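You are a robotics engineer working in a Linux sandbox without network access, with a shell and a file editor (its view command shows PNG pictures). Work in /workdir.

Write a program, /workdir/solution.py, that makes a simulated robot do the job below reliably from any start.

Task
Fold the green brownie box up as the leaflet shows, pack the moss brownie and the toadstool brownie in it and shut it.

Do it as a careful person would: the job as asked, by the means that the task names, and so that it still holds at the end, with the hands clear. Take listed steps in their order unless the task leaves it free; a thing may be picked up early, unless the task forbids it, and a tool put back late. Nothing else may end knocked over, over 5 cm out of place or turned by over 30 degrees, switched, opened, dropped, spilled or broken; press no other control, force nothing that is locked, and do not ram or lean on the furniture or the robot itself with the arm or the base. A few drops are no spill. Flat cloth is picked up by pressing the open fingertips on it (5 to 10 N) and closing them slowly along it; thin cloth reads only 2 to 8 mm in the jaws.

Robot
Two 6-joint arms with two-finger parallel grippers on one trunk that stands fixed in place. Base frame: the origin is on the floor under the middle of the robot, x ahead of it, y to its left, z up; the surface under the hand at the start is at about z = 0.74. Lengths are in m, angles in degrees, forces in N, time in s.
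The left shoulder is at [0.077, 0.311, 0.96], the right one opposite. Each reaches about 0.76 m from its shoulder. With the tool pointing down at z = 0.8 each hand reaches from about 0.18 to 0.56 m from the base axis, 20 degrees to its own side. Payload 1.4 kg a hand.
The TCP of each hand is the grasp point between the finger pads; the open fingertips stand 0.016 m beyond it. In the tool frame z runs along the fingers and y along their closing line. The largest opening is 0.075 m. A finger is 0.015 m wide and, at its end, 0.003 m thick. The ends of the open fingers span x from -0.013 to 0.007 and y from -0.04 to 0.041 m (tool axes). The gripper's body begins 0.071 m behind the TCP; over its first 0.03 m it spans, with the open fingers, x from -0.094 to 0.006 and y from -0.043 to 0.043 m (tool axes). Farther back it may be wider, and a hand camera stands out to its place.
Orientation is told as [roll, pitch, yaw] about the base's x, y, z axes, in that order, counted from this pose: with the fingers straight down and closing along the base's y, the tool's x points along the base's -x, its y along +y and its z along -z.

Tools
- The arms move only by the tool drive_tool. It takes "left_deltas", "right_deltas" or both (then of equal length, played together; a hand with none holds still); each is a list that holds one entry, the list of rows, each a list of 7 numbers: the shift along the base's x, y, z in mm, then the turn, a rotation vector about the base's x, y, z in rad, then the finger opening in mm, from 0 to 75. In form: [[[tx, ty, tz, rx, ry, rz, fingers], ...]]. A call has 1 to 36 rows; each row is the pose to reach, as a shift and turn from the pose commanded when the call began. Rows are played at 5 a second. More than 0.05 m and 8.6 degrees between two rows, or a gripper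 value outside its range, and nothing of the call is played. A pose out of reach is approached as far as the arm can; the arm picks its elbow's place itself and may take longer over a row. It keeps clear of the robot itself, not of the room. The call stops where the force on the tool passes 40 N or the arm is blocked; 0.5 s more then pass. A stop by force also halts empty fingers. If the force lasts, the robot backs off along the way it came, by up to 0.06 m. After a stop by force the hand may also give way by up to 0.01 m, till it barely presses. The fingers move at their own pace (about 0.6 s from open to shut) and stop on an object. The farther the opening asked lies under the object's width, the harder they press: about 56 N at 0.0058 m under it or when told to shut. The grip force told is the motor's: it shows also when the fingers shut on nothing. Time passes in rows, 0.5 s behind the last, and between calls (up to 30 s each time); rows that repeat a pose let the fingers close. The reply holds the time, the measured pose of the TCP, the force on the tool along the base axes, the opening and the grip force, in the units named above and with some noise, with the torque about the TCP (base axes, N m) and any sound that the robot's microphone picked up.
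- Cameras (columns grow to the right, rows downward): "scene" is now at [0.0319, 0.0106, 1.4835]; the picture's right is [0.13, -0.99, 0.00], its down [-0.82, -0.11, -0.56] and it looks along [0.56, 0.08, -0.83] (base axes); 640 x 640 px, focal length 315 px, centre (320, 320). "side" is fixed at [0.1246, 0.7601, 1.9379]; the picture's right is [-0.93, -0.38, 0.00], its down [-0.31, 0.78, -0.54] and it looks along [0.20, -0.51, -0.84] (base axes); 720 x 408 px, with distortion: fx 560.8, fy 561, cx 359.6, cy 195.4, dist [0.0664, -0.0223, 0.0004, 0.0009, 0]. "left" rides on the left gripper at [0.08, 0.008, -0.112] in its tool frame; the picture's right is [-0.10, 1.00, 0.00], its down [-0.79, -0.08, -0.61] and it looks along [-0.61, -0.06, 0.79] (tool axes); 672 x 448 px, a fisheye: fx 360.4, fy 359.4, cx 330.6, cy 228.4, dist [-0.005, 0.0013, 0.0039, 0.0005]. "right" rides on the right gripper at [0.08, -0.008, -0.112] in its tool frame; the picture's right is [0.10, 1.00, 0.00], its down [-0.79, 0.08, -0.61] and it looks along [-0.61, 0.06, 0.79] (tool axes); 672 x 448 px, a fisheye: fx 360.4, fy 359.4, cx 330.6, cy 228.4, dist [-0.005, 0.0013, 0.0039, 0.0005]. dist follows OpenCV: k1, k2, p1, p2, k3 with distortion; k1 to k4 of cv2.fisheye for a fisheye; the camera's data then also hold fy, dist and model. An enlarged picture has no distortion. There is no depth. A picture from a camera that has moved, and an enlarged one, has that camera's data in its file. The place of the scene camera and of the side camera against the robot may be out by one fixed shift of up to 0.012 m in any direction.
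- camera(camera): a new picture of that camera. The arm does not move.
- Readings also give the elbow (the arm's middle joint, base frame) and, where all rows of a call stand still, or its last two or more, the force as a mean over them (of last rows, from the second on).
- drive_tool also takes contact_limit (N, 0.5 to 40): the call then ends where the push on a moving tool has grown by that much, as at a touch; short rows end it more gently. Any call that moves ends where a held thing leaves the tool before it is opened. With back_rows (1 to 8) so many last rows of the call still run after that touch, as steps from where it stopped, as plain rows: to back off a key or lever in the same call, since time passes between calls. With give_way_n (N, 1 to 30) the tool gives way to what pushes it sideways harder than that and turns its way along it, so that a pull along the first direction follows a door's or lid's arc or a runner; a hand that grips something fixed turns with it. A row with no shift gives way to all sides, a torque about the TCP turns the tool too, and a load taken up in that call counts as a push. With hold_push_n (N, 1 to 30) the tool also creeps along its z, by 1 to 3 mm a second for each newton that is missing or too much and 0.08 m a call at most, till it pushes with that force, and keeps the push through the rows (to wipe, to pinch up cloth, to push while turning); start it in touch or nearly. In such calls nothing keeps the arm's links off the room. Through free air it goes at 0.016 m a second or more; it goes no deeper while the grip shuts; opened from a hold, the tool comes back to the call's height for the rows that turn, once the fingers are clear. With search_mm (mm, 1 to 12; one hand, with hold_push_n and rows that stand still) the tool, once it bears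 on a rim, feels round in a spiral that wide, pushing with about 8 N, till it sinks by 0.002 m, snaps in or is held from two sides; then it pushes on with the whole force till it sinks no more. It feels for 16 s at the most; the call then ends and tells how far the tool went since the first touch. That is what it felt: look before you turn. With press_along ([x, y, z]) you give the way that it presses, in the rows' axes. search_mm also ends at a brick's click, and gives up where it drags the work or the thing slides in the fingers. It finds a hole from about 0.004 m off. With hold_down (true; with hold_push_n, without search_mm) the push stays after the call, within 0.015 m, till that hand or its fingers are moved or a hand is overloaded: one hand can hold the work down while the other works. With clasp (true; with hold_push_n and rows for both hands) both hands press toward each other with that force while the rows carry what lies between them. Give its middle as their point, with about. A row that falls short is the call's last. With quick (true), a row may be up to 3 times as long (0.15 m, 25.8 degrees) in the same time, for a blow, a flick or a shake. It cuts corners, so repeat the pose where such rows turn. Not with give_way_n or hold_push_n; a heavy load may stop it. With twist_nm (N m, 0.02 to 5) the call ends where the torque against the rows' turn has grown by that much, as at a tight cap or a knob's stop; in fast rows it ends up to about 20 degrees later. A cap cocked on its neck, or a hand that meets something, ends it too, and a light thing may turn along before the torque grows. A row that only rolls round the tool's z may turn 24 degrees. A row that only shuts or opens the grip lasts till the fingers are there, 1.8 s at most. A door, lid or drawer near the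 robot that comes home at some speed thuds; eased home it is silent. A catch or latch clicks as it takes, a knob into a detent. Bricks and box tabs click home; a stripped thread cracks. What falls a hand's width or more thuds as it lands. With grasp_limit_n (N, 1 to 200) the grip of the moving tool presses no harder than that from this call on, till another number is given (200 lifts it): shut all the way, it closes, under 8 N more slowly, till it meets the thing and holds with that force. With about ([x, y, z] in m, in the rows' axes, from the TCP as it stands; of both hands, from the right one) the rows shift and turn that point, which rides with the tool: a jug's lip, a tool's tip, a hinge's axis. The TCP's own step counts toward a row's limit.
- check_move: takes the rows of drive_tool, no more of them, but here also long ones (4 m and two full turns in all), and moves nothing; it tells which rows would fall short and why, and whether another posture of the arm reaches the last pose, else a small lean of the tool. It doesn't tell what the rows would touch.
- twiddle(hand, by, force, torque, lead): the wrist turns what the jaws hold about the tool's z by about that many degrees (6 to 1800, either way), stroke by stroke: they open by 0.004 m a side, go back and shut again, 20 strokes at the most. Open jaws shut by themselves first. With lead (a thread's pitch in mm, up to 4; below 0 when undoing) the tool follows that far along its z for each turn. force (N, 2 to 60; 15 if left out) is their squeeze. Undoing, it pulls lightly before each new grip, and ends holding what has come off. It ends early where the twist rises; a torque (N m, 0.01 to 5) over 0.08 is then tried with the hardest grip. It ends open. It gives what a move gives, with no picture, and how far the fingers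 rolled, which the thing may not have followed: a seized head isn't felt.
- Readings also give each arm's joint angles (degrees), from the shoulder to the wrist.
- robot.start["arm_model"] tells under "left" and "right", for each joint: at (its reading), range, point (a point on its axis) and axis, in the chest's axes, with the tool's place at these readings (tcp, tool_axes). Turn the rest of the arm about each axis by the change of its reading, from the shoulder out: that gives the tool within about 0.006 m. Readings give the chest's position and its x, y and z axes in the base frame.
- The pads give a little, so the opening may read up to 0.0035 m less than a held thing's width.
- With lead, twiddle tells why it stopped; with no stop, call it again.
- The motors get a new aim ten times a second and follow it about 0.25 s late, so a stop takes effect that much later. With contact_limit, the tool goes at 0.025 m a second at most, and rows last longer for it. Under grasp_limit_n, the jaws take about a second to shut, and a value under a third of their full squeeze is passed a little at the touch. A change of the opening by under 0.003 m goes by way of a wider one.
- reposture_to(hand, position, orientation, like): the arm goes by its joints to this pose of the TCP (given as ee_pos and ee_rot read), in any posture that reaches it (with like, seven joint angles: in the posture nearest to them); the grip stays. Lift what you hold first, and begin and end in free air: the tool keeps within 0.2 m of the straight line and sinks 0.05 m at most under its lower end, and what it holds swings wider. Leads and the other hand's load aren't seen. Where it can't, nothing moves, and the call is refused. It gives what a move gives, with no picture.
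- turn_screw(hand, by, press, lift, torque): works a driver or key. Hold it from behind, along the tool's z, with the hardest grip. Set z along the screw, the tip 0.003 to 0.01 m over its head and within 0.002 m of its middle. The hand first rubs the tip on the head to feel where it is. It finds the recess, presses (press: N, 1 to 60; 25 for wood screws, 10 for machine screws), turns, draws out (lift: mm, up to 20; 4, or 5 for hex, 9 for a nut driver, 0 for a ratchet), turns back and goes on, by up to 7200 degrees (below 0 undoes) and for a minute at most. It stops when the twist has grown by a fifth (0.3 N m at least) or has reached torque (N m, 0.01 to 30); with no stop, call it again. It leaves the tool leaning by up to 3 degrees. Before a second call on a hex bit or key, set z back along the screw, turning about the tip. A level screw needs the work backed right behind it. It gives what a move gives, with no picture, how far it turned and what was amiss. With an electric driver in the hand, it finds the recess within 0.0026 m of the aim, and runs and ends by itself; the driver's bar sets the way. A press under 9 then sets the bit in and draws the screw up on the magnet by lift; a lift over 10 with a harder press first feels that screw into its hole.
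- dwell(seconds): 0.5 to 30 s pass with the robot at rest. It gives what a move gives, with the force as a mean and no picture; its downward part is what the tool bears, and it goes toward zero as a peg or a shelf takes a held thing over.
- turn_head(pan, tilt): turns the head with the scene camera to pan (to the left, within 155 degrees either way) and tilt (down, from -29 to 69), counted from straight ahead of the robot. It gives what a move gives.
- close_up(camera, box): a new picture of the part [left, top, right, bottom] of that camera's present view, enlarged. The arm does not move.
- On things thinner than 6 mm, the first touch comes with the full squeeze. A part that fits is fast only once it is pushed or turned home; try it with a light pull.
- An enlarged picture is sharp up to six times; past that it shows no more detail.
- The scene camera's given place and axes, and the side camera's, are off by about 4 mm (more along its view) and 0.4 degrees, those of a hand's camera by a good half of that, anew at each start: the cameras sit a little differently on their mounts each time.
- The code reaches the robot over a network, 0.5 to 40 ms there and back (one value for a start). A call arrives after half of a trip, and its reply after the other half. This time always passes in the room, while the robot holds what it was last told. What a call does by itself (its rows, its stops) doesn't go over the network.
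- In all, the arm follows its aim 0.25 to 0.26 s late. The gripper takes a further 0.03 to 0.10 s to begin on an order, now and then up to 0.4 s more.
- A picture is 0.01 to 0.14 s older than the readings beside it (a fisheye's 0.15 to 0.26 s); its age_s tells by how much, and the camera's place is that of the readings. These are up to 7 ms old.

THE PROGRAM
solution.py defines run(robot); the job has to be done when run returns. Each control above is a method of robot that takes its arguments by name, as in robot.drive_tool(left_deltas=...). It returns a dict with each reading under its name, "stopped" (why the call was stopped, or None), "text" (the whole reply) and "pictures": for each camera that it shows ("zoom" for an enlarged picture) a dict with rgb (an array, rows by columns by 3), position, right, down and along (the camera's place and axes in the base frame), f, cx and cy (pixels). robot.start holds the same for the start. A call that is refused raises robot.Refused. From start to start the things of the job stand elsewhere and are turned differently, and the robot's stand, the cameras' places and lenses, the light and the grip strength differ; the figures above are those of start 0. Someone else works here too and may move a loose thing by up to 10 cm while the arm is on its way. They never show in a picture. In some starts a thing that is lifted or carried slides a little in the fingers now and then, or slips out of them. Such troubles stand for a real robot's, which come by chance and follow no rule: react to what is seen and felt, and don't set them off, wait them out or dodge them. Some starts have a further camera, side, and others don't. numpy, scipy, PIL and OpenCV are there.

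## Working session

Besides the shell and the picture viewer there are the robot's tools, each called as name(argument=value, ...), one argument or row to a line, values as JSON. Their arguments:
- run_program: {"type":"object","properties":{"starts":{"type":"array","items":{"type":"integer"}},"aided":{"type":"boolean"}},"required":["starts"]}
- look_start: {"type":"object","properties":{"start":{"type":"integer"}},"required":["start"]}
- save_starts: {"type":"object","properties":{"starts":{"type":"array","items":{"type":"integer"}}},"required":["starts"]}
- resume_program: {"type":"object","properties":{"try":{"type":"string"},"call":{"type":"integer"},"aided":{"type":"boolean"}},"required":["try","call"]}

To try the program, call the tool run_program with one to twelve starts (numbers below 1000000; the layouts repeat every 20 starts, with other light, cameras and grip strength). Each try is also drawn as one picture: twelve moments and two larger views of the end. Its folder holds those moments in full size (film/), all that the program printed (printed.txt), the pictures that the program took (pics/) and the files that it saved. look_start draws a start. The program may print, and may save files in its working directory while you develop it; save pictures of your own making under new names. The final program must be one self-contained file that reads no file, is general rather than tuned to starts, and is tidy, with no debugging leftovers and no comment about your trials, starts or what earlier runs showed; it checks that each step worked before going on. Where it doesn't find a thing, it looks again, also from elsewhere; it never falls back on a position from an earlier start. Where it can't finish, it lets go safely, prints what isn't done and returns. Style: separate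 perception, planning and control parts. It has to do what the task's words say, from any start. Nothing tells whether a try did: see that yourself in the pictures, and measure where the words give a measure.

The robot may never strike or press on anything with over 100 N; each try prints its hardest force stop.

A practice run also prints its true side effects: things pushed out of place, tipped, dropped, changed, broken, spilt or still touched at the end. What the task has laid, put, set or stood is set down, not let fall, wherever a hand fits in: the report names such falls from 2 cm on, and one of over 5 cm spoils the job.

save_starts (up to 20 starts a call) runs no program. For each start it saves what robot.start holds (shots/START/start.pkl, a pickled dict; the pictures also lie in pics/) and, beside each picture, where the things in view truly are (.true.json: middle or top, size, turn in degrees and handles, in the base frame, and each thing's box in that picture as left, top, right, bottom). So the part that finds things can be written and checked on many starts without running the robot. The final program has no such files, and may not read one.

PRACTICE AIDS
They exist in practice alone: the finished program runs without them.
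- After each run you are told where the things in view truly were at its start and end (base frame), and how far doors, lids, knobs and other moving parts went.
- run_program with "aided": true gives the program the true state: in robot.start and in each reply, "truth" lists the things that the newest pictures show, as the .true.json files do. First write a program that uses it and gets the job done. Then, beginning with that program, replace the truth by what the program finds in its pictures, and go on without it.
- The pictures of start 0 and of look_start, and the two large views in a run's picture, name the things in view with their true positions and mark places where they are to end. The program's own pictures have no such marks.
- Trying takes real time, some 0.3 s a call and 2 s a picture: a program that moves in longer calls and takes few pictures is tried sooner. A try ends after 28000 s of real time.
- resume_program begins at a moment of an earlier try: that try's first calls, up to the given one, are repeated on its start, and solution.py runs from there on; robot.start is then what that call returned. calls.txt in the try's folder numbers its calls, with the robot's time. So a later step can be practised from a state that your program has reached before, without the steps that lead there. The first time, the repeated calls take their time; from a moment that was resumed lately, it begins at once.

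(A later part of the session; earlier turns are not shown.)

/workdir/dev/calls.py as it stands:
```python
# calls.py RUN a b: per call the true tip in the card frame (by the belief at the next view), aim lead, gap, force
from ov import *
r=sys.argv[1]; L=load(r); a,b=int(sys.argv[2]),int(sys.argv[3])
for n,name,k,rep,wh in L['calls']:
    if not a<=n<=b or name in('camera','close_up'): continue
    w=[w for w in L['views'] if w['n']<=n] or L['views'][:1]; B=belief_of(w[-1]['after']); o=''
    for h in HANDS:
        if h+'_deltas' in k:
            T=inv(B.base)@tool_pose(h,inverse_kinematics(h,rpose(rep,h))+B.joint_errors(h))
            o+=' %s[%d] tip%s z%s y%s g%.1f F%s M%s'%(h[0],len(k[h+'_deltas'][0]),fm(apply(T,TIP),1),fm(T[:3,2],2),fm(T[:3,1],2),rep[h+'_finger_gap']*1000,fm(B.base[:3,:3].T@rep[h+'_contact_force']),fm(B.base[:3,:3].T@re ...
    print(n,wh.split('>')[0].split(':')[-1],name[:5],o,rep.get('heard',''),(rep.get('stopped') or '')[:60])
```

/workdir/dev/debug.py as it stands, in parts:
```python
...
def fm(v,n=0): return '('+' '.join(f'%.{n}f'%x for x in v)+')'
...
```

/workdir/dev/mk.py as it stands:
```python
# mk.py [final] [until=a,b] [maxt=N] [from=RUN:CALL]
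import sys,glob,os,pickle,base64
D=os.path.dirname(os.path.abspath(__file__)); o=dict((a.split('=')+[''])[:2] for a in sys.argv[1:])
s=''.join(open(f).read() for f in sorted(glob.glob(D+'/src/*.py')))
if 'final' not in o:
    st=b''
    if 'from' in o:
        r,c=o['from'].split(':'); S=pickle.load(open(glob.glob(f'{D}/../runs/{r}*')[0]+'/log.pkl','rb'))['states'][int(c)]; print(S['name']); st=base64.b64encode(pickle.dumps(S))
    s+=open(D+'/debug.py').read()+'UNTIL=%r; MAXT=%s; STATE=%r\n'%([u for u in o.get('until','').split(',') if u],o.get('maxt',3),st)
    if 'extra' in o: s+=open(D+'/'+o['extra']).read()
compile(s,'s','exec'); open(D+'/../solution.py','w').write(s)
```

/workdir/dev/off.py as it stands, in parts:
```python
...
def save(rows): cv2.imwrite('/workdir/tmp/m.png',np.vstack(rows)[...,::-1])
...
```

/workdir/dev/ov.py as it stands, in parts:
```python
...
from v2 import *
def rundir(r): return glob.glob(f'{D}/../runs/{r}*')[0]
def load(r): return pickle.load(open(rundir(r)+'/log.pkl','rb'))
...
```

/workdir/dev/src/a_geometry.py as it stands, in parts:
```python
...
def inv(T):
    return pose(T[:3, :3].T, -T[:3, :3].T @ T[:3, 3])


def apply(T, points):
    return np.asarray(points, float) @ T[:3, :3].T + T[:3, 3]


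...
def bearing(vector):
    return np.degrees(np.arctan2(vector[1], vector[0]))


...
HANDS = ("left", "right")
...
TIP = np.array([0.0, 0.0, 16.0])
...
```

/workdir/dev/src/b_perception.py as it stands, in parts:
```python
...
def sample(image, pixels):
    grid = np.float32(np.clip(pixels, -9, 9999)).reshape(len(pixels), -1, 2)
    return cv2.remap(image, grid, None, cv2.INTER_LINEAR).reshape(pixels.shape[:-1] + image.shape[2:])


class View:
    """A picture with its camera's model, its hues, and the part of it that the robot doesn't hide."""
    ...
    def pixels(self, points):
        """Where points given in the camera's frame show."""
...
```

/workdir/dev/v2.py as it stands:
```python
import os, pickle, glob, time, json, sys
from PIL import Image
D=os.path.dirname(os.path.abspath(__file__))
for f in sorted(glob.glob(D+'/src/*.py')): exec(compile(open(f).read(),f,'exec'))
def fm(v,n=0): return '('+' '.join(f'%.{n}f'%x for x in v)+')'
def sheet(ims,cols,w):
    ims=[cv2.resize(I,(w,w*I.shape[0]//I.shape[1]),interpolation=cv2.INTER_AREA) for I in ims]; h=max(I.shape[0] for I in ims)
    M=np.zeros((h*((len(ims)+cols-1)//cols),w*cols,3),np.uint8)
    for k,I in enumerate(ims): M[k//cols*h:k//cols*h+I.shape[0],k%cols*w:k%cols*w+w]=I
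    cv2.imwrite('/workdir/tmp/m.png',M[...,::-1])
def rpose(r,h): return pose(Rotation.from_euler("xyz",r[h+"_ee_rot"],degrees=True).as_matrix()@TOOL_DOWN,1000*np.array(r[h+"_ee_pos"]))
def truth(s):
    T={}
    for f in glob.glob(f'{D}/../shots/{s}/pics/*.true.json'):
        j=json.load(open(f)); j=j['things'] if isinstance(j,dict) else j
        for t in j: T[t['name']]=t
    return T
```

```bash
cd /workdir; python3 dev/calls.py 050_start1 644 650 | cut -c1-140; python3 dev/calls.py 050_start1 291 303 | cut -c1-140; python3 dev/calls.py 050_start1 347 358 | cut -c1-140; echo; python3 dev/calls.py 050_start13 146 160 | cut -c1-140; python3 dev/ov.py 050_start1 250,251,300,301,356,357 3 500
```

```text
291 1368 drive  r[17] tip(-110.2 -339.0 179.4) z(-0.00 0.01 -1.00) y(-0.08 1.00 0.01) g75.2 F(-5 2 -2) M(0.04 -0.10 0.06)  
292 1372 dwell   
297 1373 drive  l[11] tip(-5.5 68.5 24.4) z(0.32 -0.00 -0.95) y(0.00 1.00 -0.00) g35.2 F(4 -7 2) M(0.06 0.17 0.00)  
298 1376 drive  l[3] tip(-5.2 66.7 24.1) z(0.32 -0.01 -0.95) y(0.01 1.00 -0.01) g32.8 F(4 -6 1) M(0.00 0.11 0.04)  
299 1207 drive  r[5] tip(-164.4 -292.9 180.7) z(-0.01 0.01 -1.00) y(0.10 0.99 0.01) g75.2 F(-4 2 -2) M(-0.00 -0.12 0.05)  
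300 1207 drive  r[3] tip(-164.4 -292.9 180.8) z(-0.01 0.01 -1.00) y(0.10 0.99 0.01) g75.2 F(-4 3 -2) M(0.02 -0.12 0.05)  
301 1207 drive  r[3] tip(-161.8 -293.8 234.9) z(-0.01 0.01 -1.00) y(0.10 0.99 0.01) g75.2 F(-1 0 -3) M(0.02 -0.12 0.04)  
302 1207 drive  l[5] tip(-2.8 63.1 24.2) z(0.33 -0.03 -0.94) y(0.01 1.00 -0.03) g32.8 F(1 -4 1) M(-0.02 0.13 -0.03)  
303 1207 drive  l[3] tip(-2.7 63.2 24.2) z(0.33 -0.03 -0.94) y(0.01 1.00 -0.03) g47.6 F(2 -3 0) M(-0.06 -0.01 -0.01)  

146 1277 drive  r[2] tip(105.5 -25.7 11.4) z(-0.17 0.34 -0.92) y(-0.98 0.00 0.18) g75.2 F(-10 -1 -0) M(-0.10 0.10 -0.09)  
147 1277 drive  r[2] tip(109.6 -25.2 14.9) z(-0.16 0.34 -0.93) y(-0.99 -0.00 0.17) g75.2 F(-3 0 -3) M(-0.08 -0.07 -0.07)  
148 1278 drive  r[2] tip(108.7 -25.3 9.9) z(-0.16 0.34 -0.93) y(-0.99 -0.00 0.17) g75.2 F(1 -0 3) M(-0.09 0.08 0.03)  
149 1281 drive  r[28] tip(23.6 -24.9 34.9) z(-0.13 0.36 -0.93) y(-0.99 0.01 0.14) g28.0 F(6 -1 5) M(0.00 -0.08 0.08)  
150 1283 drive  r[4] tip(24.5 -25.7 25.2) z(-0.11 0.35 -0.93) y(-0.99 0.01 0.12) g27.6 F(3 -2 18) M(-0.04 -0.19 0.03)  
151 1284 dwell   
152 1288 dwell   
155 1283 drive  r[4] tip(18.5 -24.7 16.3) z(-0.13 0.35 -0.93) y(-0.99 -0.01 0.14) g28.0 F(0 -0 19) M(0.03 -0.30 -0.09)  
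156 1284 dwell   
157 1288 dwell   
160 1292 drive  r[13] tip(62.4 -25.6 106.9) z(-0.16 0.34 -0.93) y(-0.99 -0.00 0.17) g50.0 F(-0 1 -4) M(0.07 -0.06 -0.09)  Traceback (most recent call last):
  File "/workdir/dev/ov.py", line 26, in <module>
    v=getview(r,L,n); w=[w for w in L['views'] if w['n']==n]
  File "/workdir/dev/ov.py", line 6, in getview
    a=L['all'][n]; fs=sorted(glob.glob(f'{rundir(r)}/pics/*.png'),key=lambda x:int(os.path.basename(x).split('_')[0])); f=fs[sorted(L['all']).index(n)-len(L['all'])]
      ~~~~~~~~^^^
KeyError: 250
```

View /workdir/tmp/m.png

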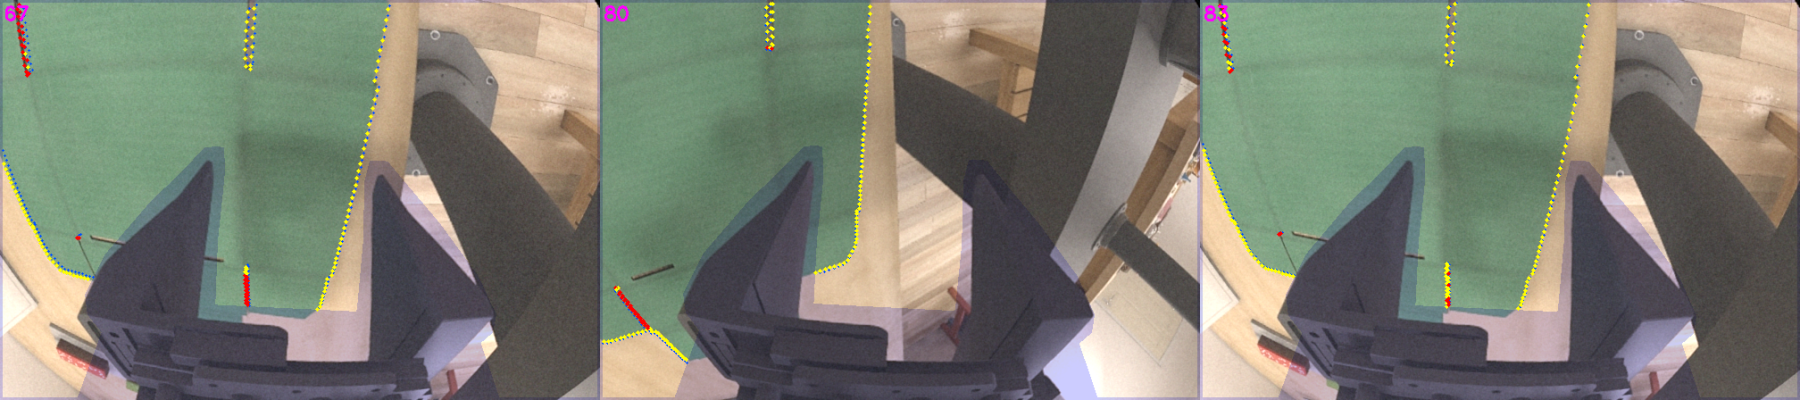

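```bash
cd /workdir; sed -i "s|def rundir(r): return glob.glob(f'{D}/../runs/{r}\*')\[0\]|def rundir(r): return sorted(glob.glob(f'{D}/../runs/{r}*'))[0]|" dev/ov.py; sed -i "s|open(glob.glob(f'{D}/../runs/{r}\*')\[0\]|open(sorted(glob.glob(f'{D}/../runs/{r}*'))[0]|" dev/mk.py; python3 dev/calls.py 050_start1 646 650 | cut -c1-140; python3 dev/calls.py 050_start1 291 299 | cut -c1-140; python3 dev/calls.py 050_start1 347 355 | cut -c1-140; python3 dev/ov.py 050_start1 250,251,300,301,356,357 3 500
```

```text
646 1506 drive  l[4] tip(37.2 5.7 42.7) z(0.12 -0.31 -0.94) y(0.99 0.00 0.12) g41.0 F(7 -8 1) M(0.05 0.15 -0.14)  
647 1506 drive  l[2] tip(34.5 3.0 40.8) z(0.11 -0.31 -0.94) y(0.99 0.01 0.12) g41.0 F(4 -0 4) M(0.12 0.05 -0.09)  
648 1506 drive  l[2] tip(34.0 2.9 40.3) z(0.11 -0.31 -0.94) y(0.99 0.01 0.11) g41.0 F(-1 6 4) M(0.10 0.07 -0.07)  
649 1506 drive  l[5] tip(33.3 -1.5 15.4) z(0.11 -0.33 -0.94) y(0.99 0.01 0.11) g40.7 F(3 -0 5) M(0.16 0.20 -0.01)  
650 1506 drive  l[3] tip(31.9 -2.2 13.5) z(0.10 -0.33 -0.94) y(0.99 0.01 0.11) g55.4 F(0 3 4) M(0.16 0.26 0.01)  
291 1281 drive  r[20] tip(22.9 -24.0 33.1) z(-0.13 0.36 -0.92) y(-0.99 0.01 0.14) g28.4 F(6 -2 6) M(0.05 -0.05 0.03)  
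292 1283 drive  r[4] tip(31.8 -24.7 20.4) z(-0.08 0.35 -0.93) y(-1.00 0.00 0.09) g28.4 F(2 -2 14) M(0.00 -0.06 -0.02)  
293 1284 dwell   
294 1288 dwell   
297 1283 drive  r[4] tip(29.8 -25.4 18.6) z(-0.09 0.34 -0.94) y(-1.00 -0.00 0.09) g28.8 F(1 -1 19) M(-0.06 -0.51 -0.04)  
298 1284 dwell   
299 1288 dwell   
347 1281 drive  r[20] tip(20.5 -24.9 33.2) z(-0.14 0.35 -0.92) y(-0.99 0.01 0.15) g28.4 F(7 -3 6) M(-0.01 -0.07 0.06)  
348 1283 drive  r[4] tip(27.5 -25.2 22.0) z(-0.09 0.34 -0.93) y(-1.00 -0.00 0.10) g28.4 F(1 -1 14) M(-0.02 -0.09 -0.06)  
349 1284 dwell   
350 1288 dwell   
353 1283 drive  r[4] tip(25.3 -26.6 19.5) z(-0.10 0.34 -0.94) y(-0.99 0.00 0.10) g28.4 F(1 0 19) M(-0.20 -0.30 -0.02)  
354 1284 dwell   
355 1288 dwell   
```

View /workdir/tmp/m.png

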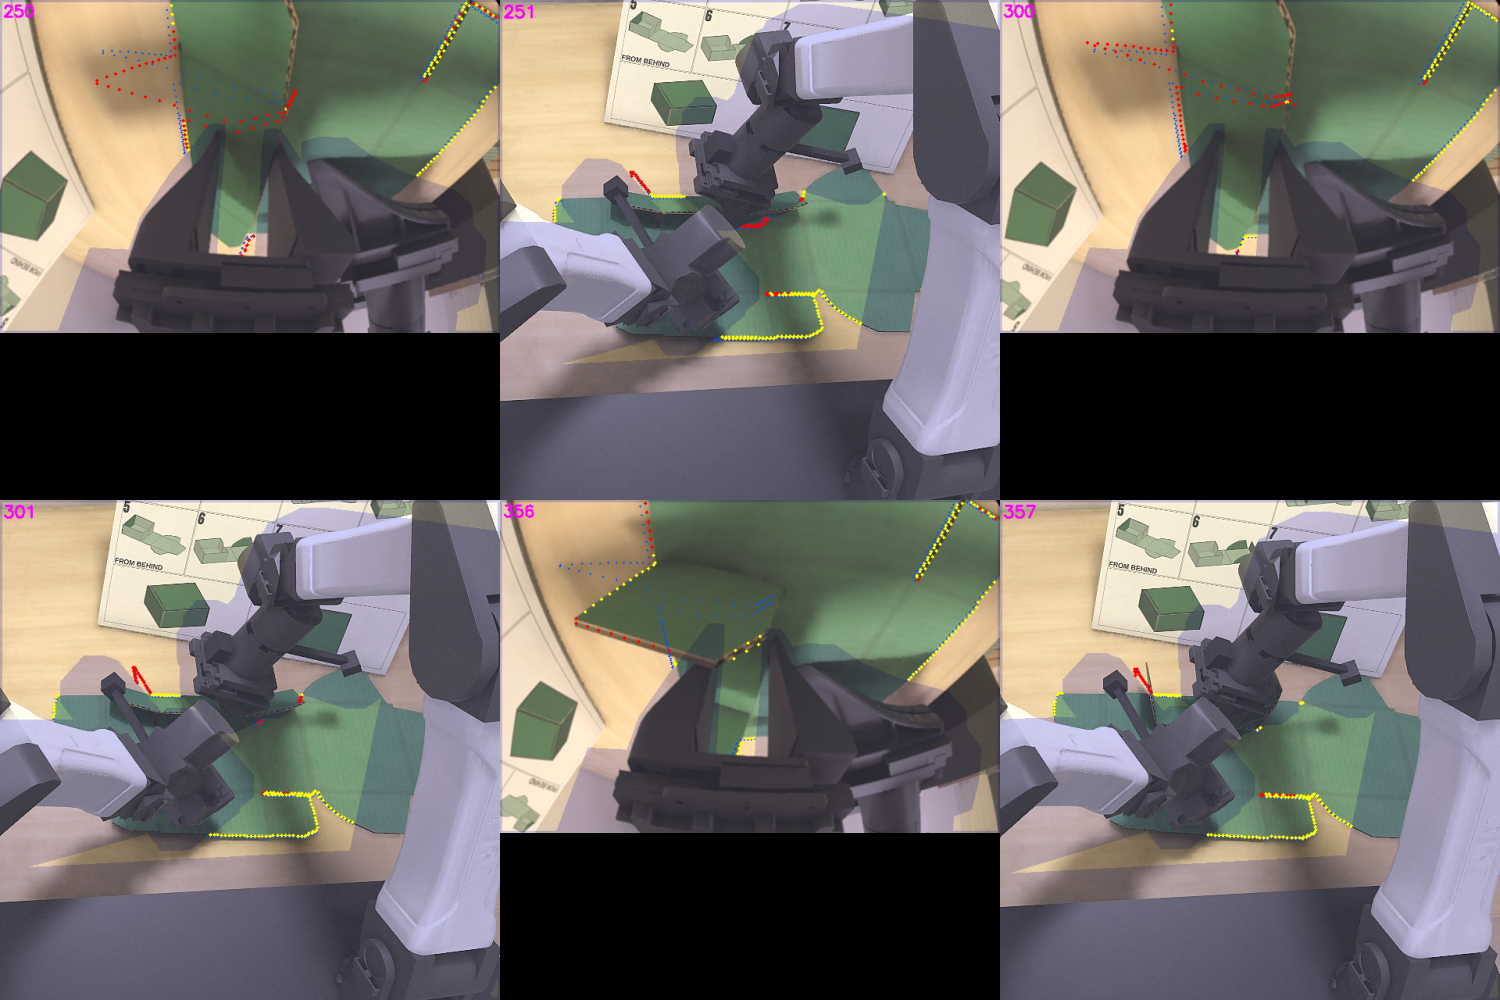

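```bash
cd /workdir; cat > dev/t9.py <<'E'
from ov import *
for r in sys.argv[1:]:
    L=load(r); prev=None; print(r)
    for w in L['views']:
        if 'drag_blank' in w['where'] and w['camera']=='scene' and prev is not None:
            b0,b1,b2=prev['after'][2],w['before'][2],w['after'][2]
            c=[c for c in L['calls'] if prev['n']<c[0]<w['n'] and 'right_deltas' in c[2]]
            rep=c[-2][3]; T=inv(b1)@rpose(rep,'right')
            print(w['n'],'yaw %.1f hand %.1f card %.1f'%tuple(bearing(b[:3,0]) for b in(b0,b1,b2)),'hand moved',fm((b1-b0)[:2,3]),'tip',fm(apply(T,TIP)),'tilt %.0f'%np.degrees(np.arccos(-T[2,2])),'y',fm(T[:3,1],2),' '.join('F%sM%s'%(fm(x[3]['right_contact_force']),fm(rpose(x[3],'right')[:3,:3].T@x[3]['right_moment'],1)) for x in c[-3:-1]))
        prev=w
E
cd dev; python3 t9.py 050_start1 050_start6 050_start3 050_start13
```

```text
050_start1
20 yaw 3.1 hand -5.8 card -5.8 hand moved (132 -90) tip (3 -22 1) tilt 10 y (-0.32 0.95 0.03) F(-11 1 14)M(-0.3 0.1 -0.1) F(-13 -1 15)M(-0.4 -0.0 -0.2)
34 yaw -6.0 hand -5.3 card -9.8 hand moved (39 -27) tip (2 -22 1) tilt 12 y (-0.29 0.96 0.03) F(-15 2 17)M(0.2 -0.1 0.2) F(-14 0 15)M(-0.0 0.0 0.1)
64 yaw -10.1 hand -6.1 card -10.5 hand moved (9 -4) tip (2 -23 1) tilt 9 y (-0.29 0.96 0.04) F(-13 1 14)M(0.1 -0.0 0.2) F(-14 1 14)M(0.2 -0.1 0.2)
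80 yaw -10.6 hand -6.5 card -11.6 hand moved (7 -1) tip (5 -24 1) tilt 6 y (-0.28 0.96 0.04) F(-12 -3 13)M(0.1 0.0 0.1) F(-13 -1 14)M(0.1 -0.1 0.2)
96 yaw -11.6 hand -6.4 card -10.5 hand moved (-5 0) tip (5 -24 1) tilt 8 y (-0.29 0.96 0.04) F(-12 -2 14)M(0.1 0.1 0.2) F(-13 -3 14)M(0.1 0.0 0.2)
112 yaw -10.5 hand -6.4 card -10.3 hand moved (1 3) tip (4 -24 1) tilt 9 y (-0.28 0.96 0.04) F(-13 -3 15)M(0.1 0.0 0.1) F(-14 -3 15)M(0.2 0.0 0.2)
127 yaw -10.3 hand -6.4 card -10.0 hand moved (1 4) tip (6 -24 1) tilt 7 y (-0.27 0.96 0.04) F(-11 -3 14)M(-0.1 0.0 0.0) F(-12 -3 14)M(0.1 -0.0 -0.0)
160 yaw -10.1 hand -0.4 card -7.0 hand moved (-32 3) tip (6 -24 1) tilt 5 y (-0.23 0.97 0.04) F(-10 -5 12)M(-0.0 -0.1 0.1) F(-9 -5 14)M(-0.1 0.0 -0.1)
176 yaw -7.0 hand -0.3 card -5.4 hand moved (-2 4) tip (5 -25 1) tilt 8 y (-0.21 0.98 0.04) F(-10 -4 15)M(0.1 0.2 0.1) F(-12 -4 15)M(0.1 -0.0 -0.1)
191 yaw -5.3 hand -0.2 card -3.8 hand moved (-0 3) tip (6 -25 1) tilt 7 y (-0.19 0.98 0.04) F(-12 -4 14)M(0.0 0.1 0.1) F(-9 -3 14)M(0.0 0.0 -0.0)
050_start6
21 yaw -24.0 hand -6.8 card -18.7 hand moved (-37 -38) tip (9 -30 -0) tilt 5 y (-0.45 0.89 -0.04) F(-11 2 14)M(0.4 -0.0 0.3) F(-13 -0 14)M(0.2 -0.0 0.2)
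35 yaw -18.8 hand -7.8 card -14.1 hand moved (-12 -5) tip (11 -27 -0) tilt 5 y (-0.37 0.93 -0.03) F(-11 -2 13)M(0.2 0.0 0.4) F(-12 -2 14)M(0.3 0.2 0.4)
49 yaw -14.0 hand -7.3 card -11.1 hand moved (-1 2) tip (11 -28 -0) tilt 5 y (-0.32 0.95 -0.03) F(-12 -2 13)M(0.2 -0.0 0.3) F(-11 -2 14)M(0.1 0.3 0.2)
63 yaw -11.0 hand -6.6 card -9.1 hand moved (-0 3) tip (11 -28 -0) tilt 5 y (-0.30 0.95 -0.03) F(-11 -3 13)M(0.1 -0.0 0.3) F(-12 -4 13)M(0.1 0.1 0.2)
121 yaw -9.3 hand -6.2 card -7.7 hand moved (14 5) tip (17 -28 0) tilt 2 y (-0.28 0.96 -0.03) F(-11 -4 12)M(-0.0 -0.0 0.2) F(-10 -3 12)M(-0.0 0.1 0.1)
050_start3
20 yaw -29.2 hand -7.3 card -18.1 hand moved (-75 -95) tip (3 -28 0) tilt 3 y (-0.54 0.84 -0.02) F(6 2 17)M(0.4 0.1 0.1) F(6 6 14)M(-0.2 0.1 0.3)
35 yaw -18.2 hand -6.5 card -12.0 hand moved (-18 -19) tip (2 -26 -0) tilt 6 y (-0.38 0.92 -0.02) F(-12 -1 12)M(0.1 0.1 0.3) F(-12 -1 14)M(0.1 0.1 0.2)
51 yaw -12.1 hand -6.7 card -9.2 hand moved (-3 -4) tip (4 -25 -0) tilt 6 y (-0.32 0.95 -0.01) F(-10 -1 14)M(0.1 0.2 0.3) F(-13 -2 15)M(0.2 0.0 0.3)
050_start13
18 yaw -2.2 hand -6.2 card -5.7 hand moved (-32 -68) tip (-3 -25 0) tilt 2 y (-0.31 0.95 0.01) F(-2 0 18)M(0.1 -0.1 0.0) F(7 7 15)M(0.1 0.1 0.1)
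29 yaw -5.7 hand -6.2 card -6.0 hand moved (-8 -11) tip (-0 -25 1) tilt 2 y (-0.27 0.96 0.01) F(3 -1 19)M(-0.3 0.1 0.0) F(7 8 16)M(0.1 0.1 0.0)
115 yaw -6.0 hand -0.3 card -3.0 hand moved (-34 -9) tip (1 -23 1) tilt 3 y (-0.23 0.97 0.01) F(8 3 15)M(0.3 0.0 0.2) F(10 1 13)M(-0.3 -0.1 0.1)
```

```bash
cd /workdir; python3 dev/calls.py 050_start13 262 281 | cut -c1-200; python3 dev/calls.py 050_start1 463 481 | cut -c1-140; python3 dev/ov.py 050_start13 266,267,268,272,275,281 3 560 raw
```

```text
262 1343 drive  l[24] tip(-8.2 64.0 119.5) z(0.29 -0.72 -0.63) y(0.31 0.69 -0.65) g0.0 F(-8 8 0) M(-0.07 -0.09 -0.11)  
263 1346 drive  l[13] tip(5.8 173.0 115.0) z(0.31 -0.70 -0.64) y(0.28 0.71 -0.65) g0.0 F(7 -3 -2) M(0.11 0.08 0.13) r[13] tip(-55.7 74.1 36.0) z(0.01 0.50 -0.87) y(-1.00 -0.03 -0.03) g2.0 F(-4 -6 7) M
264 1348 drive  r[5] tip(-55.9 72.9 35.2) z(0.01 0.50 -0.87) y(-1.00 -0.03 -0.03) g2.0 F(-0 -2 11) M(0.33 0.10 0.03)  
265 1352 dwell   
269 1353 drive  l[8] tip(3.1 50.3 85.6) z(0.26 -0.71 -0.65) y(0.30 0.70 -0.65) g45.2 F(-11 10 7) M(0.10 -0.06 0.03)  
270 1353 drive  l[5] tip(9.4 56.4 51.1) z(0.29 -0.62 -0.72) y(0.25 0.78 -0.57) g69.6 F(-6 5 2) M(-0.03 0.11 -0.02)  
271 1353 drive  l[3] tip(15.5 57.2 42.8) z(0.33 -0.57 -0.75) y(0.23 0.82 -0.52) g72.4 F(-7 7 6) M(0.03 0.02 -0.01)  
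273 1353 drive  l[3] tip(16.2 92.9 24.2) z(0.34 -0.52 -0.78) y(0.20 0.85 -0.48) g72.4 F(7 -3 1) M(-0.14 0.16 -0.04)  
274 1353 drive  l[4] tip(20.2 99.2 23.3) z(0.36 -0.53 -0.77) y(0.22 0.85 -0.48) g72.8 F(7 -6 -0) M(-0.02 0.17 0.08)  
276 1353 drive  l[6] tip(18.0 90.2 26.8) z(0.36 -0.50 -0.79) y(0.20 0.87 -0.45) g72.4 F(1 2 -2) M(-0.08 0.10 -0.13)  
278 1353 drive  l[6] tip(18.9 75.8 32.9) z(0.38 -0.45 -0.81) y(0.18 0.89 -0.41) g62.4 F(-3 5 3) M(-0.04 0.06 -0.10)  
280 1353 drive  l[6] tip(15.9 74.9 20.9) z(0.39 -0.31 -0.87) y(0.13 0.95 -0.28) g52.8 F(-5 5 4) M(-0.05 0.22 -0.18)  
463 1352 dwell   
467 1353 drive  l[8] tip(7.0 52.1 83.1) z(0.27 -0.71 -0.65) y(0.30 0.70 -0.65) g44.6 F(-10 8 5) M(0.10 -0.03 0.11)  
468 1353 drive  l[4] tip(10.7 46.4 62.5) z(0.29 -0.66 -0.69) y(0.27 0.75 -0.60) g70.6 F(-7 5 4) M(-0.16 -0.07 -0.19)  
469 1353 drive  l[4] tip(11.9 53.0 41.6) z(0.32 -0.58 -0.75) y(0.24 0.81 -0.53) g74.9 F(-5 3 3) M(-0.13 0.02 -0.10)  
471 1353 drive  l[4] tip(13.4 71.9 31.3) z(0.33 -0.56 -0.76) y(0.23 0.83 -0.51) g74.9 F(5 -8 0) M(-0.16 0.26 0.06)  
472 1353 drive  l[4] tip(11.8 86.1 22.8) z(0.33 -0.56 -0.76) y(0.24 0.83 -0.51) g74.9 F(5 -12 -1) M(0.10 0.10 0.21)  
474 1353 drive  l[5] tip(9.5 79.6 27.2) z(0.32 -0.53 -0.79) y(0.21 0.85 -0.48) g72.0 F(-1 -0 -3) M(-0.15 -0.07 -0.14)  
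476 1353 drive  l[5] tip(10.5 70.2 30.3) z(0.34 -0.47 -0.81) y(0.19 0.88 -0.43) g63.4 F(-3 2 1) M(-0.13 -0.08 -0.12)  
478 1353 drive  l[5] tip(10.7 63.3 21.5) z(0.37 -0.36 -0.86) y(0.15 0.93 -0.33) g51.1 F(-7 5 3) M(-0.17 -0.06 -0.10)  
480 1353 drive  l[4] tip(11.9 61.4 27.1) z(0.39 -0.29 -0.87) y(0.12 0.96 -0.26) g43.6 F(-6 4 2) M(-0.11 -0.04 -0.12)  
481 1353 drive  l[3] tip(13.8 66.6 20.9) z(0.41 -0.19 -0.89) y(0.08 0.98 -0.17) g34.6 F(-6 5 3) M(-0.15 -0.02 -0.14)  
```

View /workdir/tmp/m.png

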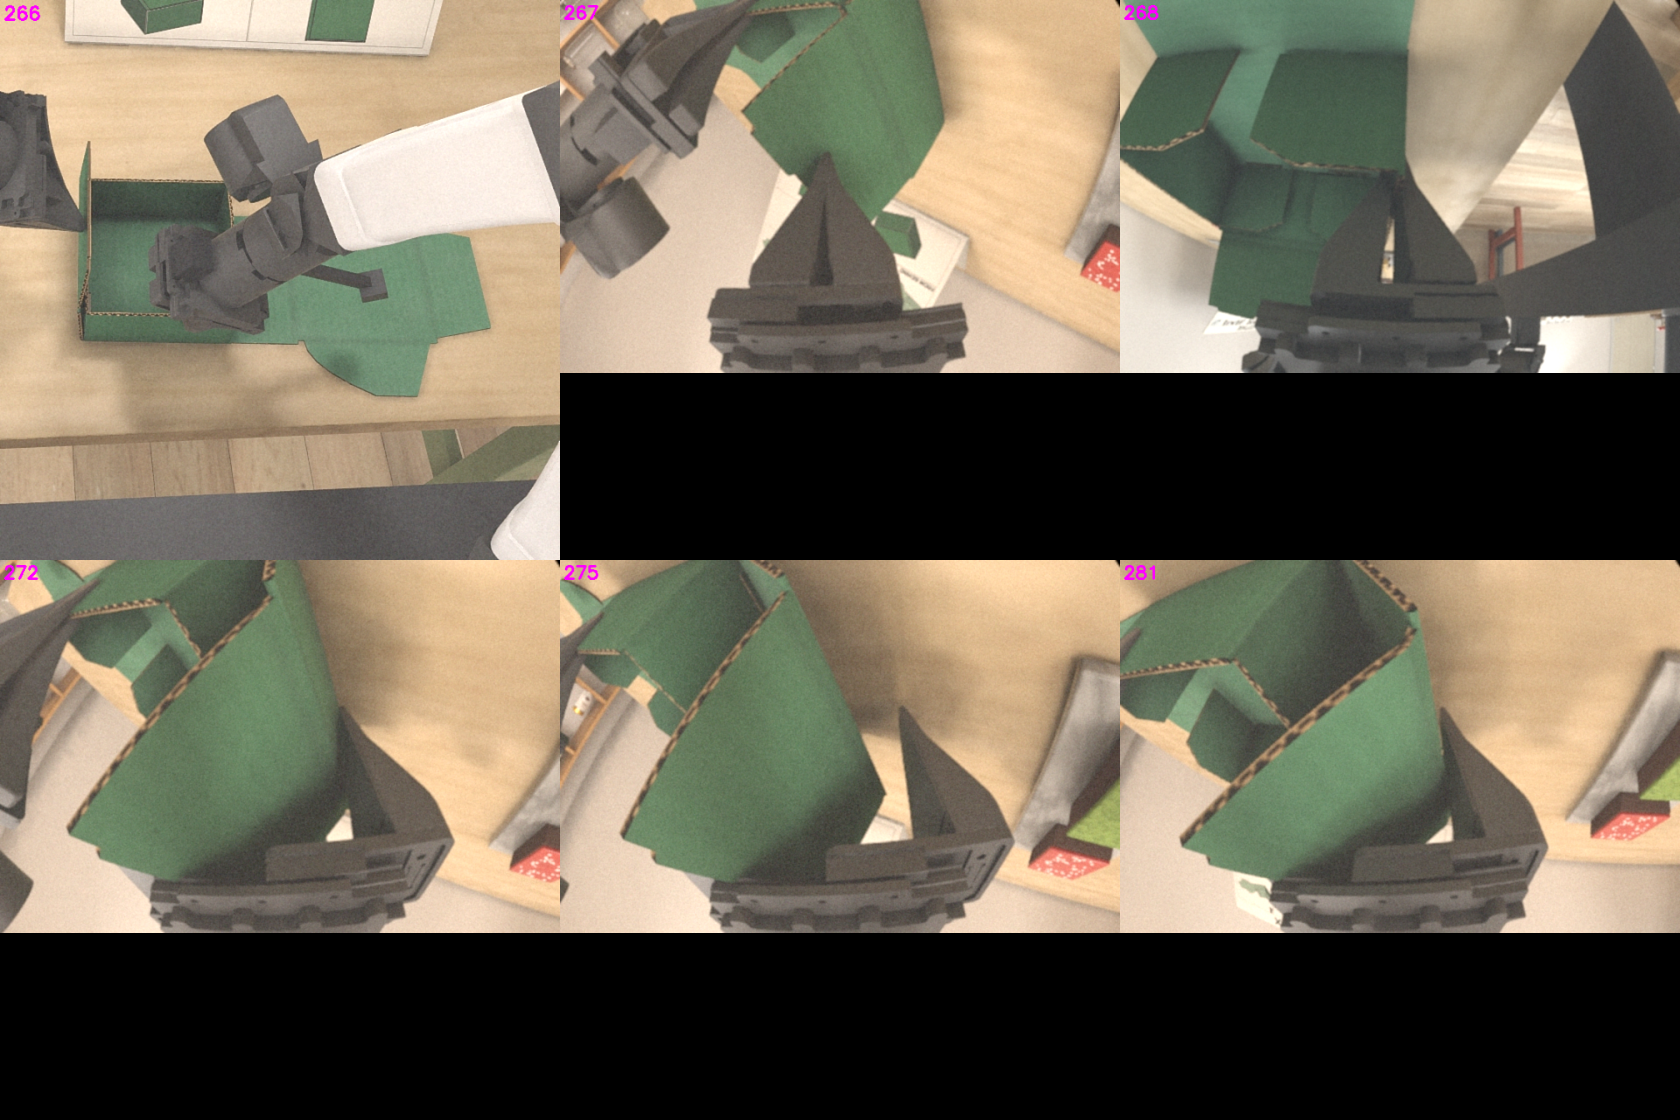

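```bash
cd /workdir; python3 dev/calls.py 050_start1 486 522 | cut -c1-150; sed -n '/== click/,/== fold the far wing/p' runs/050_start1/log.txt | grep '#' | cut -c1-150; python3 dev/calls.py 049 264 282 | cut -c1-150; cat dev/dry.py
```

```text
486 1361 drive  r[4] tip(-73.9 -22.8 37.6) z(0.03 0.51 -0.86) y(-1.00 -0.00 -0.03) g2.2 F(-0 -2 3) M(-0.17 -0.01 0.06)  
487 1362 drive  r[2] tip(-74.0 -22.7 37.6) z(0.03 0.51 -0.86) y(-1.00 -0.00 -0.03) g24.1 F(1 -1 2) M(0.01 0.04 0.03)  
488 1363 drive  r[4] tip(-73.1 -24.0 103.1) z(0.01 0.50 -0.87) y(-1.00 -0.00 -0.01) g24.1 F(-2 1 -4) M(-0.01 -0.10 -0.04)  
489 1368 drive  r[18] tip(-117.1 -343.8 181.2) z(-0.00 0.01 -1.00) y(-0.07 1.00 0.01) g74.9 F(-5 3 -2) M(0.01 -0.12 0.05)  
490 1372 dwell   
493 1373 drive  l[11] tip(-4.9 64.7 18.3) z(0.32 -0.02 -0.95) y(-0.01 1.00 -0.02) g34.2 F(4 -5 0) M(0.04 0.00 0.10)  
494 1376 drive  l[3] tip(-4.2 63.2 18.8) z(0.32 -0.03 -0.95) y(0.00 1.00 -0.03) g8.6 F(4 -5 1) M(0.09 -0.02 0.00)  
495 1377 drive  l[5] tip(-6.5 63.2 17.6) z(0.32 -0.02 -0.95) y(-0.00 1.00 -0.02) g8.6 F(1 1 4) M(-0.06 0.18 -0.18)  
496 1378 drive  l[5] tip(-8.3 63.4 14.6) z(0.31 -0.02 -0.95) y(0.00 1.00 -0.02) g8.6 F(1 -0 15) M(0.14 0.39 -0.15)  
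497 1380 drive  l[4] tip(-8.4 63.6 14.5) z(0.31 -0.02 -0.95) y(-0.00 1.00 -0.02) g8.6 F(-1 4 15) M(0.07 0.04 -0.11)  
498 1380 drive  l[4] tip(-9.1 64.5 8.4) z(0.31 -0.01 -0.95) y(-0.00 1.00 -0.01) g9.4 F(-1 1 13) M(0.10 0.05 -0.14)  
499 1382 drive  l[5] tip(-11.0 66.9 -2.3) z(0.30 -0.01 -0.95) y(-0.01 1.00 -0.01) g9.0 F(0 -1 22) M(0.15 0.01 0.00)  
500 1383 drive  l[4] tip(-6.7 65.4 3.8) z(0.31 -0.02 -0.95) y(-0.01 1.00 -0.02) g9.0 F(-2 2 1) M(-0.03 -0.14 0.06)  
501 1384 drive  l[5] tip(-6.7 67.0 4.2) z(0.31 -0.01 -0.95) y(-0.01 1.00 -0.01) g30.2 F(-1 1 1) M(0.09 -0.09 0.04)  
502 1385 drive  l[4] tip(-10.0 68.6 79.5) z(0.31 -0.00 -0.95) y(-0.00 1.00 -0.00) g35.3 F(-1 3 -3) M(-0.15 -0.03 0.06)  
503 1388 dwell   
506 1368 drive  r[2] tip(-112.0 -342.0 181.5) z(0.01 0.00 -1.00) y(-0.04 1.00 0.00) g74.9 F(-0 2 3) M(-0.05 0.12 -0.04)  
507 1370 drive  l[4] tip(-10.3 63.4 83.4) z(0.31 -0.00 -0.95) y(0.00 1.00 -0.00) g44.3 F(1 -0 3) M(0.07 0.15 -0.11)  
508 1370 dwell   
510 1373 drive  l[11] tip(-9.7 70.2 9.9) z(0.31 -0.00 -0.95) y(0.01 1.00 -0.00) g34.6 F(3 -6 -1) M(-0.03 0.15 0.06)  
511 1376 drive  l[3] tip(-9.4 70.3 9.9) z(0.31 -0.00 -0.95) y(0.01 1.00 -0.00) g8.6 F(3 -5 0) M(-0.00 0.11 0.06)  
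512 1377 drive  l[5] tip(-10.4 67.9 14.1) z(0.31 0.00 -0.95) y(0.00 1.00 0.00) g8.6 F(-7 8 1) M(-0.06 -0.01 -0.14)  
513 1378 drive  l[5] tip(-13.1 69.5 6.2) z(0.30 0.01 -0.95) y(-0.00 1.00 0.01) g8.6 F(-4 5 12) M(-0.07 -0.04 -0.03)  
514 1380 drive  l[4] tip(-13.2 69.2 6.3) z(0.30 0.01 -0.95) y(-0.00 1.00 0.01) g9.0 F(-0 1 14) M(0.03 0.06 -0.05)  
515 1380 drive  l[4] tip(-12.9 69.7 6.1) z(0.30 0.01 -0.96) y(-0.00 1.00 0.01) g9.0 F(-3 3 12) M(0.05 -0.03 -0.06)  
516 1382 drive  l[5] tip(-15.1 70.6 -1.6) z(0.29 0.01 -0.96) y(-0.00 1.00 0.01) g9.4 F(0 -1 22) M(0.14 0.01 0.03) click, click 
517 1383 drive  l[4] tip(-12.5 67.8 3.9) z(0.31 -0.00 -0.95) y(-0.00 1.00 -0.00) g9.4 F(-1 2 3) M(-0.10 -0.10 0.02)  
518 1384 drive  l[5] tip(-12.7 71.0 4.7) z(0.31 0.01 -0.95) y(-0.00 1.00 0.01) g30.2 F(3 -3 3) M(0.11 0.04 -0.01)  
519 1385 drive  l[4] tip(-9.5 68.7 77.3) z(0.30 -0.00 -0.95) y(0.00 1.00 -0.00) g36.0 F(-2 2 -4) M(-0.07 -0.11 0.05)  
520 1388 dwell   
492 812s  #491 L ok 153*0.84 (398 -110)-3 mv9 err(-7 -4 -0)-1.2 t1/1 T=89~8/85 I=63~10/71
492 812s  #492 S ok 306*0.96 (398 -107)-3 mv2 err(-7 -1 -0)-0.7 t1/1 T=89~7/85 I=63~10/71
505 831s  #504 L ok 281*0.90 (396 -111)-2 mv5 err(-6 -0 -0)-0.3 t0/0 T=85~10/79 I=75~10/100
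505 831s  #505 S ok 308*0.96 (395 -111)-2 mv0 err(-7 -0 -0)-0.2 t0/0 T=84~10/79 I=75~10/100
509 835s  #509 L ok 275*0.91 (395 -112)-2 mv0 err(-7 -1 -0)-0.2 t0/0 T=85~10/79 I=75~10/100
522 853s  #521 L ok 291*0.91 (397 -115)-2 mv4 err(-5 1 1)+0.1 t0/0 T=85~10/80 I=95~10/100
522 853s  #522 S ok 307*0.96 (395 -116)-2 mv2 err(-7 0 1)-0.1 t0/0 T=85~10/80 I=95~10/100
264 1353 drive  r[4] tip(-73.4 -25.1 105.6) z(0.01 0.50 -0.87) y(-1.00 0.00 -0.01) g24.0 F(-1 -1 -5) M(0.13 -0.08 0.09)  
265 1358 drive  r[17] tip(-118.7 -345.1 179.2) z(-0.01 0.01 -1.00) y(-0.06 1.00 0.01) g75.2 F(-6 4 -2) M(0.04 -0.07 0.07)  
266 1362 dwell   
269 1363 drive  l[11] tip(-5.2 63.3 19.4) z(0.32 -0.02 -0.95) y(0.00 1.00 -0.02) g33.2 F(6 -8 0) M(0.07 0.02 0.08)  
270 1366 drive  l[3] tip(-4.7 61.3 21.1) z(0.32 -0.04 -0.95) y(0.00 1.00 -0.04) g8.4 F(3 -4 -1) M(-0.03 -0.00 0.05)  
271 1367 drive  l[5] tip(-7.2 63.9 19.3) z(0.32 -0.02 -0.95) y(0.00 1.00 -0.02) g8.4 F(1 2 5) M(-0.05 0.31 -0.12)  
272 1368 drive  l[5] tip(-8.6 64.3 17.4) z(0.32 -0.02 -0.95) y(0.00 1.00 -0.01) g8.4 F(3 -1 16) M(0.08 0.58 -0.11)  
273 1370 drive  l[4] tip(-8.6 64.3 17.3) z(0.32 -0.01 -0.95) y(0.00 1.00 -0.01) g8.8 F(2 -1 17) M(0.03 0.20 -0.07)  
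274 1370 drive  l[4] tip(-8.7 64.0 15.7) z(0.32 -0.01 -0.95) y(0.01 1.00 -0.01) g9.2 F(2 -1 14) M(0.06 0.05 -0.08) click, click 
275 1373 drive  l[4] tip(-6.8 63.4 18.4) z(0.33 -0.01 -0.94) y(0.01 1.00 -0.01) g9.2 F(1 -0 1) M(-0.07 -0.05 -0.01)  
276 1374 drive  l[5] tip(-6.9 63.3 18.4) z(0.33 -0.01 -0.94) y(0.01 1.00 -0.01) g30.0 F(2 -1 1) M(0.03 0.03 -0.02)  
277 1375 drive  l[4] tip(-11.0 67.9 78.4) z(0.30 -0.00 -0.95) y(0.00 1.00 -0.00) g36.0 F(-0 -1 -2) M(-0.01 -0.09 -0.04)  
278 1378 dwell   
281 1432 drive  l[4] tip(-12.7 65.4 23.2) z(0.31 0.00 -0.95) y(0.01 1.00 0.00) g36.0 F(2 -0 2) M(0.03 0.09 -0.09)  
282 1432 drive  l[3] tip(-11.8 65.0 23.2) z(0.31 -0.00 -0.95) y(0.01 1.00 0.00) g8.8 F(-1 1 4) M(-0.06 0.23 -0.05)  
# kinematic dry run: perfect arm, belief follows expectations; reports margins, hand gaps, platform and card clearance per stage
import off
from v2 import *
class Fake:
    class Refused(Exception): pass
    def __init__(s,st):
        r=pickle.load(open(f'{D}/../shots/{st}/start.pkl','rb')); s.T={h:rpose(r,h) for h in HANDS}; s.g={h:75 for h in HANDS}; s.t=0; s.start=s.rep(); s.rows=[]; s.shut=2
    def rep(s):
        r={'stopped':None,'heard':'click'}
        for h in HANDS:
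            r[h+'_ee_pos']=s.T[h][:3,3]/1000; r[h+'_ee_rot']=Rotation.from_matrix(s.T[h][:3,:3]@TOOL_DOWN).as_euler('xyz',degrees=True); r[h+'_finger_gap']=s.g[h]/1000; r[h+'_contact_force']=[0,0,-1]; r[h+'_moment']=[0,0,0]
        return r
    def dwell(s,seconds): s.t+=seconds; return s.rep()
    def drive_tool(s,**k):
        A=dict(s.T); ds={h:k[h+'_deltas'][0] for h in HANDS if h+'_deltas' in k}
        for i in range(len(next(iter(ds.values())))):
            for h,d in ds.items():
                s.T[h]=pose(Rotation.from_rotvec(d[i][3:6]).as_matrix()@A[h][:3,:3],A[h][:3,3]+d[i][:3]); s.g[h]=d[i][6] or WID.get(stage[0][:4],2)*(h=='left' or stage[0][:4] not in WID)+2*(h=='right' and stage[0][:4] in WID)
            f=sys._getframe(); ls=[]
            while f:
                if f.f_code.co_filename.endswith('e_job.py'): ls.append(f.f_lineno)
                f=f.f_back
            s.rows.append((dict(s.T),dict(s.g),list(ds),ls[-1],job.belief.base,job.belief.angles)); s.t+=.2
        s.t+=.5; return s.rep()
WID={'clic':9,'wing':9,'flap':9,'pack':45}; stage=['']
Arms.STIFFNESS=Arms.STIFFNESS*1e4; Arms.DEAD_BAND=Arms.DEAD_BAND*0
st=int(sys.argv[1]); T=truth(st); robot=Fake(st); job=Job(robot); t=T['green brownie box']; placed=set()
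def brown(n):
    if n in placed: return job.belief.base@pose(p=BERTHS[n][:3,3])
    return pose(turn(Z,T[n]['yaw']),np.array(T[n]['centre'])*1000-[0,0,10])
job.eyes.find_card=lambda:job.belief.put(on_table(*np.array(t['centre'][:2])*1000,t['yaw']-180),1,1)
job.eyes.look=lambda *c,**k:robot.dwell(1.5); job.eyes.find_brownie=brown; job.eyes.view=lambda c:None; job.eyes.measure_brownie=lambda v,n,near,r:near
c0=job.carry; job.carry=lambda n,b:(c0(n,b),placed.add(n))
only=sys.argv[2].split(',') if len(sys.argv)>2 else ['']
for name,done,step,cr in job.stages():
    stage[0]='wing' if 'wing' in name else 'flap' if 'flap' in name else name; robot.rows=[]
    for i in range(2):
        if not done(): step()
    if any(o in name for o in only):
        R=robot.rows[::2]; w=lambda f:'%.0f@%d'%min((f(r),r[3]) for r in R)
        def cg(r,ign):
            if r[4] is None: return 99
            return min([99]+[v for h in r[2] for k,v in off.box_gaps(r[0][h],r[1][h],r[4],r[5],skip=40).items() if k in ign])
        print(f'{name:28s} t{robot.t:4.0f} done={done()} joint',w(lambda r:min(joint_margin(h,r[0][h]) for h in r[2])),'hands',w(lambda r:off.hands_gap(r[0]['left'],r[1]['left'],r[0]['right'],r[1]['right'])),'body',w(lambda r:min(off.body_gap(h,r[0][h]) for h in r[2])),'card',w(lambda r:cg(r,PANELS)),'table',w(lambda r:cg(r,['table'])))
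    if name.startswith(only[-1]) and only[-1]: break
```

```bash
cd /workdir/dev; cat v2.py; cat > t10.py <<'E'
from v2 import *
ims=[]
for st in range(20):
    r=pickle.load(open(f'{D}/../shots/{st}/start.pkl','rb')); v=View('scene',r['pictures']['scene'],{h:rpose(r,h) for h in HANDS},{h:75 for h in HANDS})
    ys,xs=np.meshgrid(np.arange(150,-450,-2.),np.arange(330,190,-1.)); P=np.dstack([xs,ys,np.full(xs.shape,740.)])
    I=sample(v.picture['rgb'],v.pixels(apply(inv(v.frame),P))).copy()
    for x in(250,268): I[330-x,::4]=(255,0,0)
    I[:,int((150+235)/2)][::4]=(0,0,255); cv2.putText(I,str(st),(3,16),0,.6,(255,0,255),2); ims.append(I)
Image.fromarray(np.vstack([np.hstack(ims[i:i+4]) for i in range(0,20,4)])).save('/workdir/tmp/m.png')
E
python3 t10.py
```

```text
import os, pickle, glob, time, json, sys
from PIL import Image
D=os.path.dirname(os.path.abspath(__file__))
for f in sorted(glob.glob(D+'/src/*.py')): exec(compile(open(f).read(),f,'exec'))
def fm(v,n=0): return '('+' '.join(f'%.{n}f'%x for x in v)+')'
def sheet(ims,cols,w):
    ims=[cv2.resize(I,(w,w*I.shape[0]//I.shape[1]),interpolation=cv2.INTER_AREA) for I in ims]; h=max(I.shape[0] for I in ims)
    M=np.zeros((h*((len(ims)+cols-1)//cols),w*cols,3),np.uint8)
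    for k,I in enumerate(ims): M[k//cols*h:k//cols*h+I.shape[0],k%cols*w:k%cols*w+w]=I
    cv2.imwrite('/workdir/tmp/m.png',M[...,::-1])
def rpose(r,h): return pose(Rotation.from_euler("xyz",r[h+"_ee_rot"],degrees=True).as_matrix()@TOOL_DOWN,1000*np.array(r[h+"_ee_pos"]))
def truth(s):
    T={}
    for f in glob.glob(f'{D}/../shots/{s}/pics/*.true.json'):
        j=json.load(open(f)); j=j['things'] if isinstance(j,dict) else j
        for t in j: T[t['name']]=t
    return T
```

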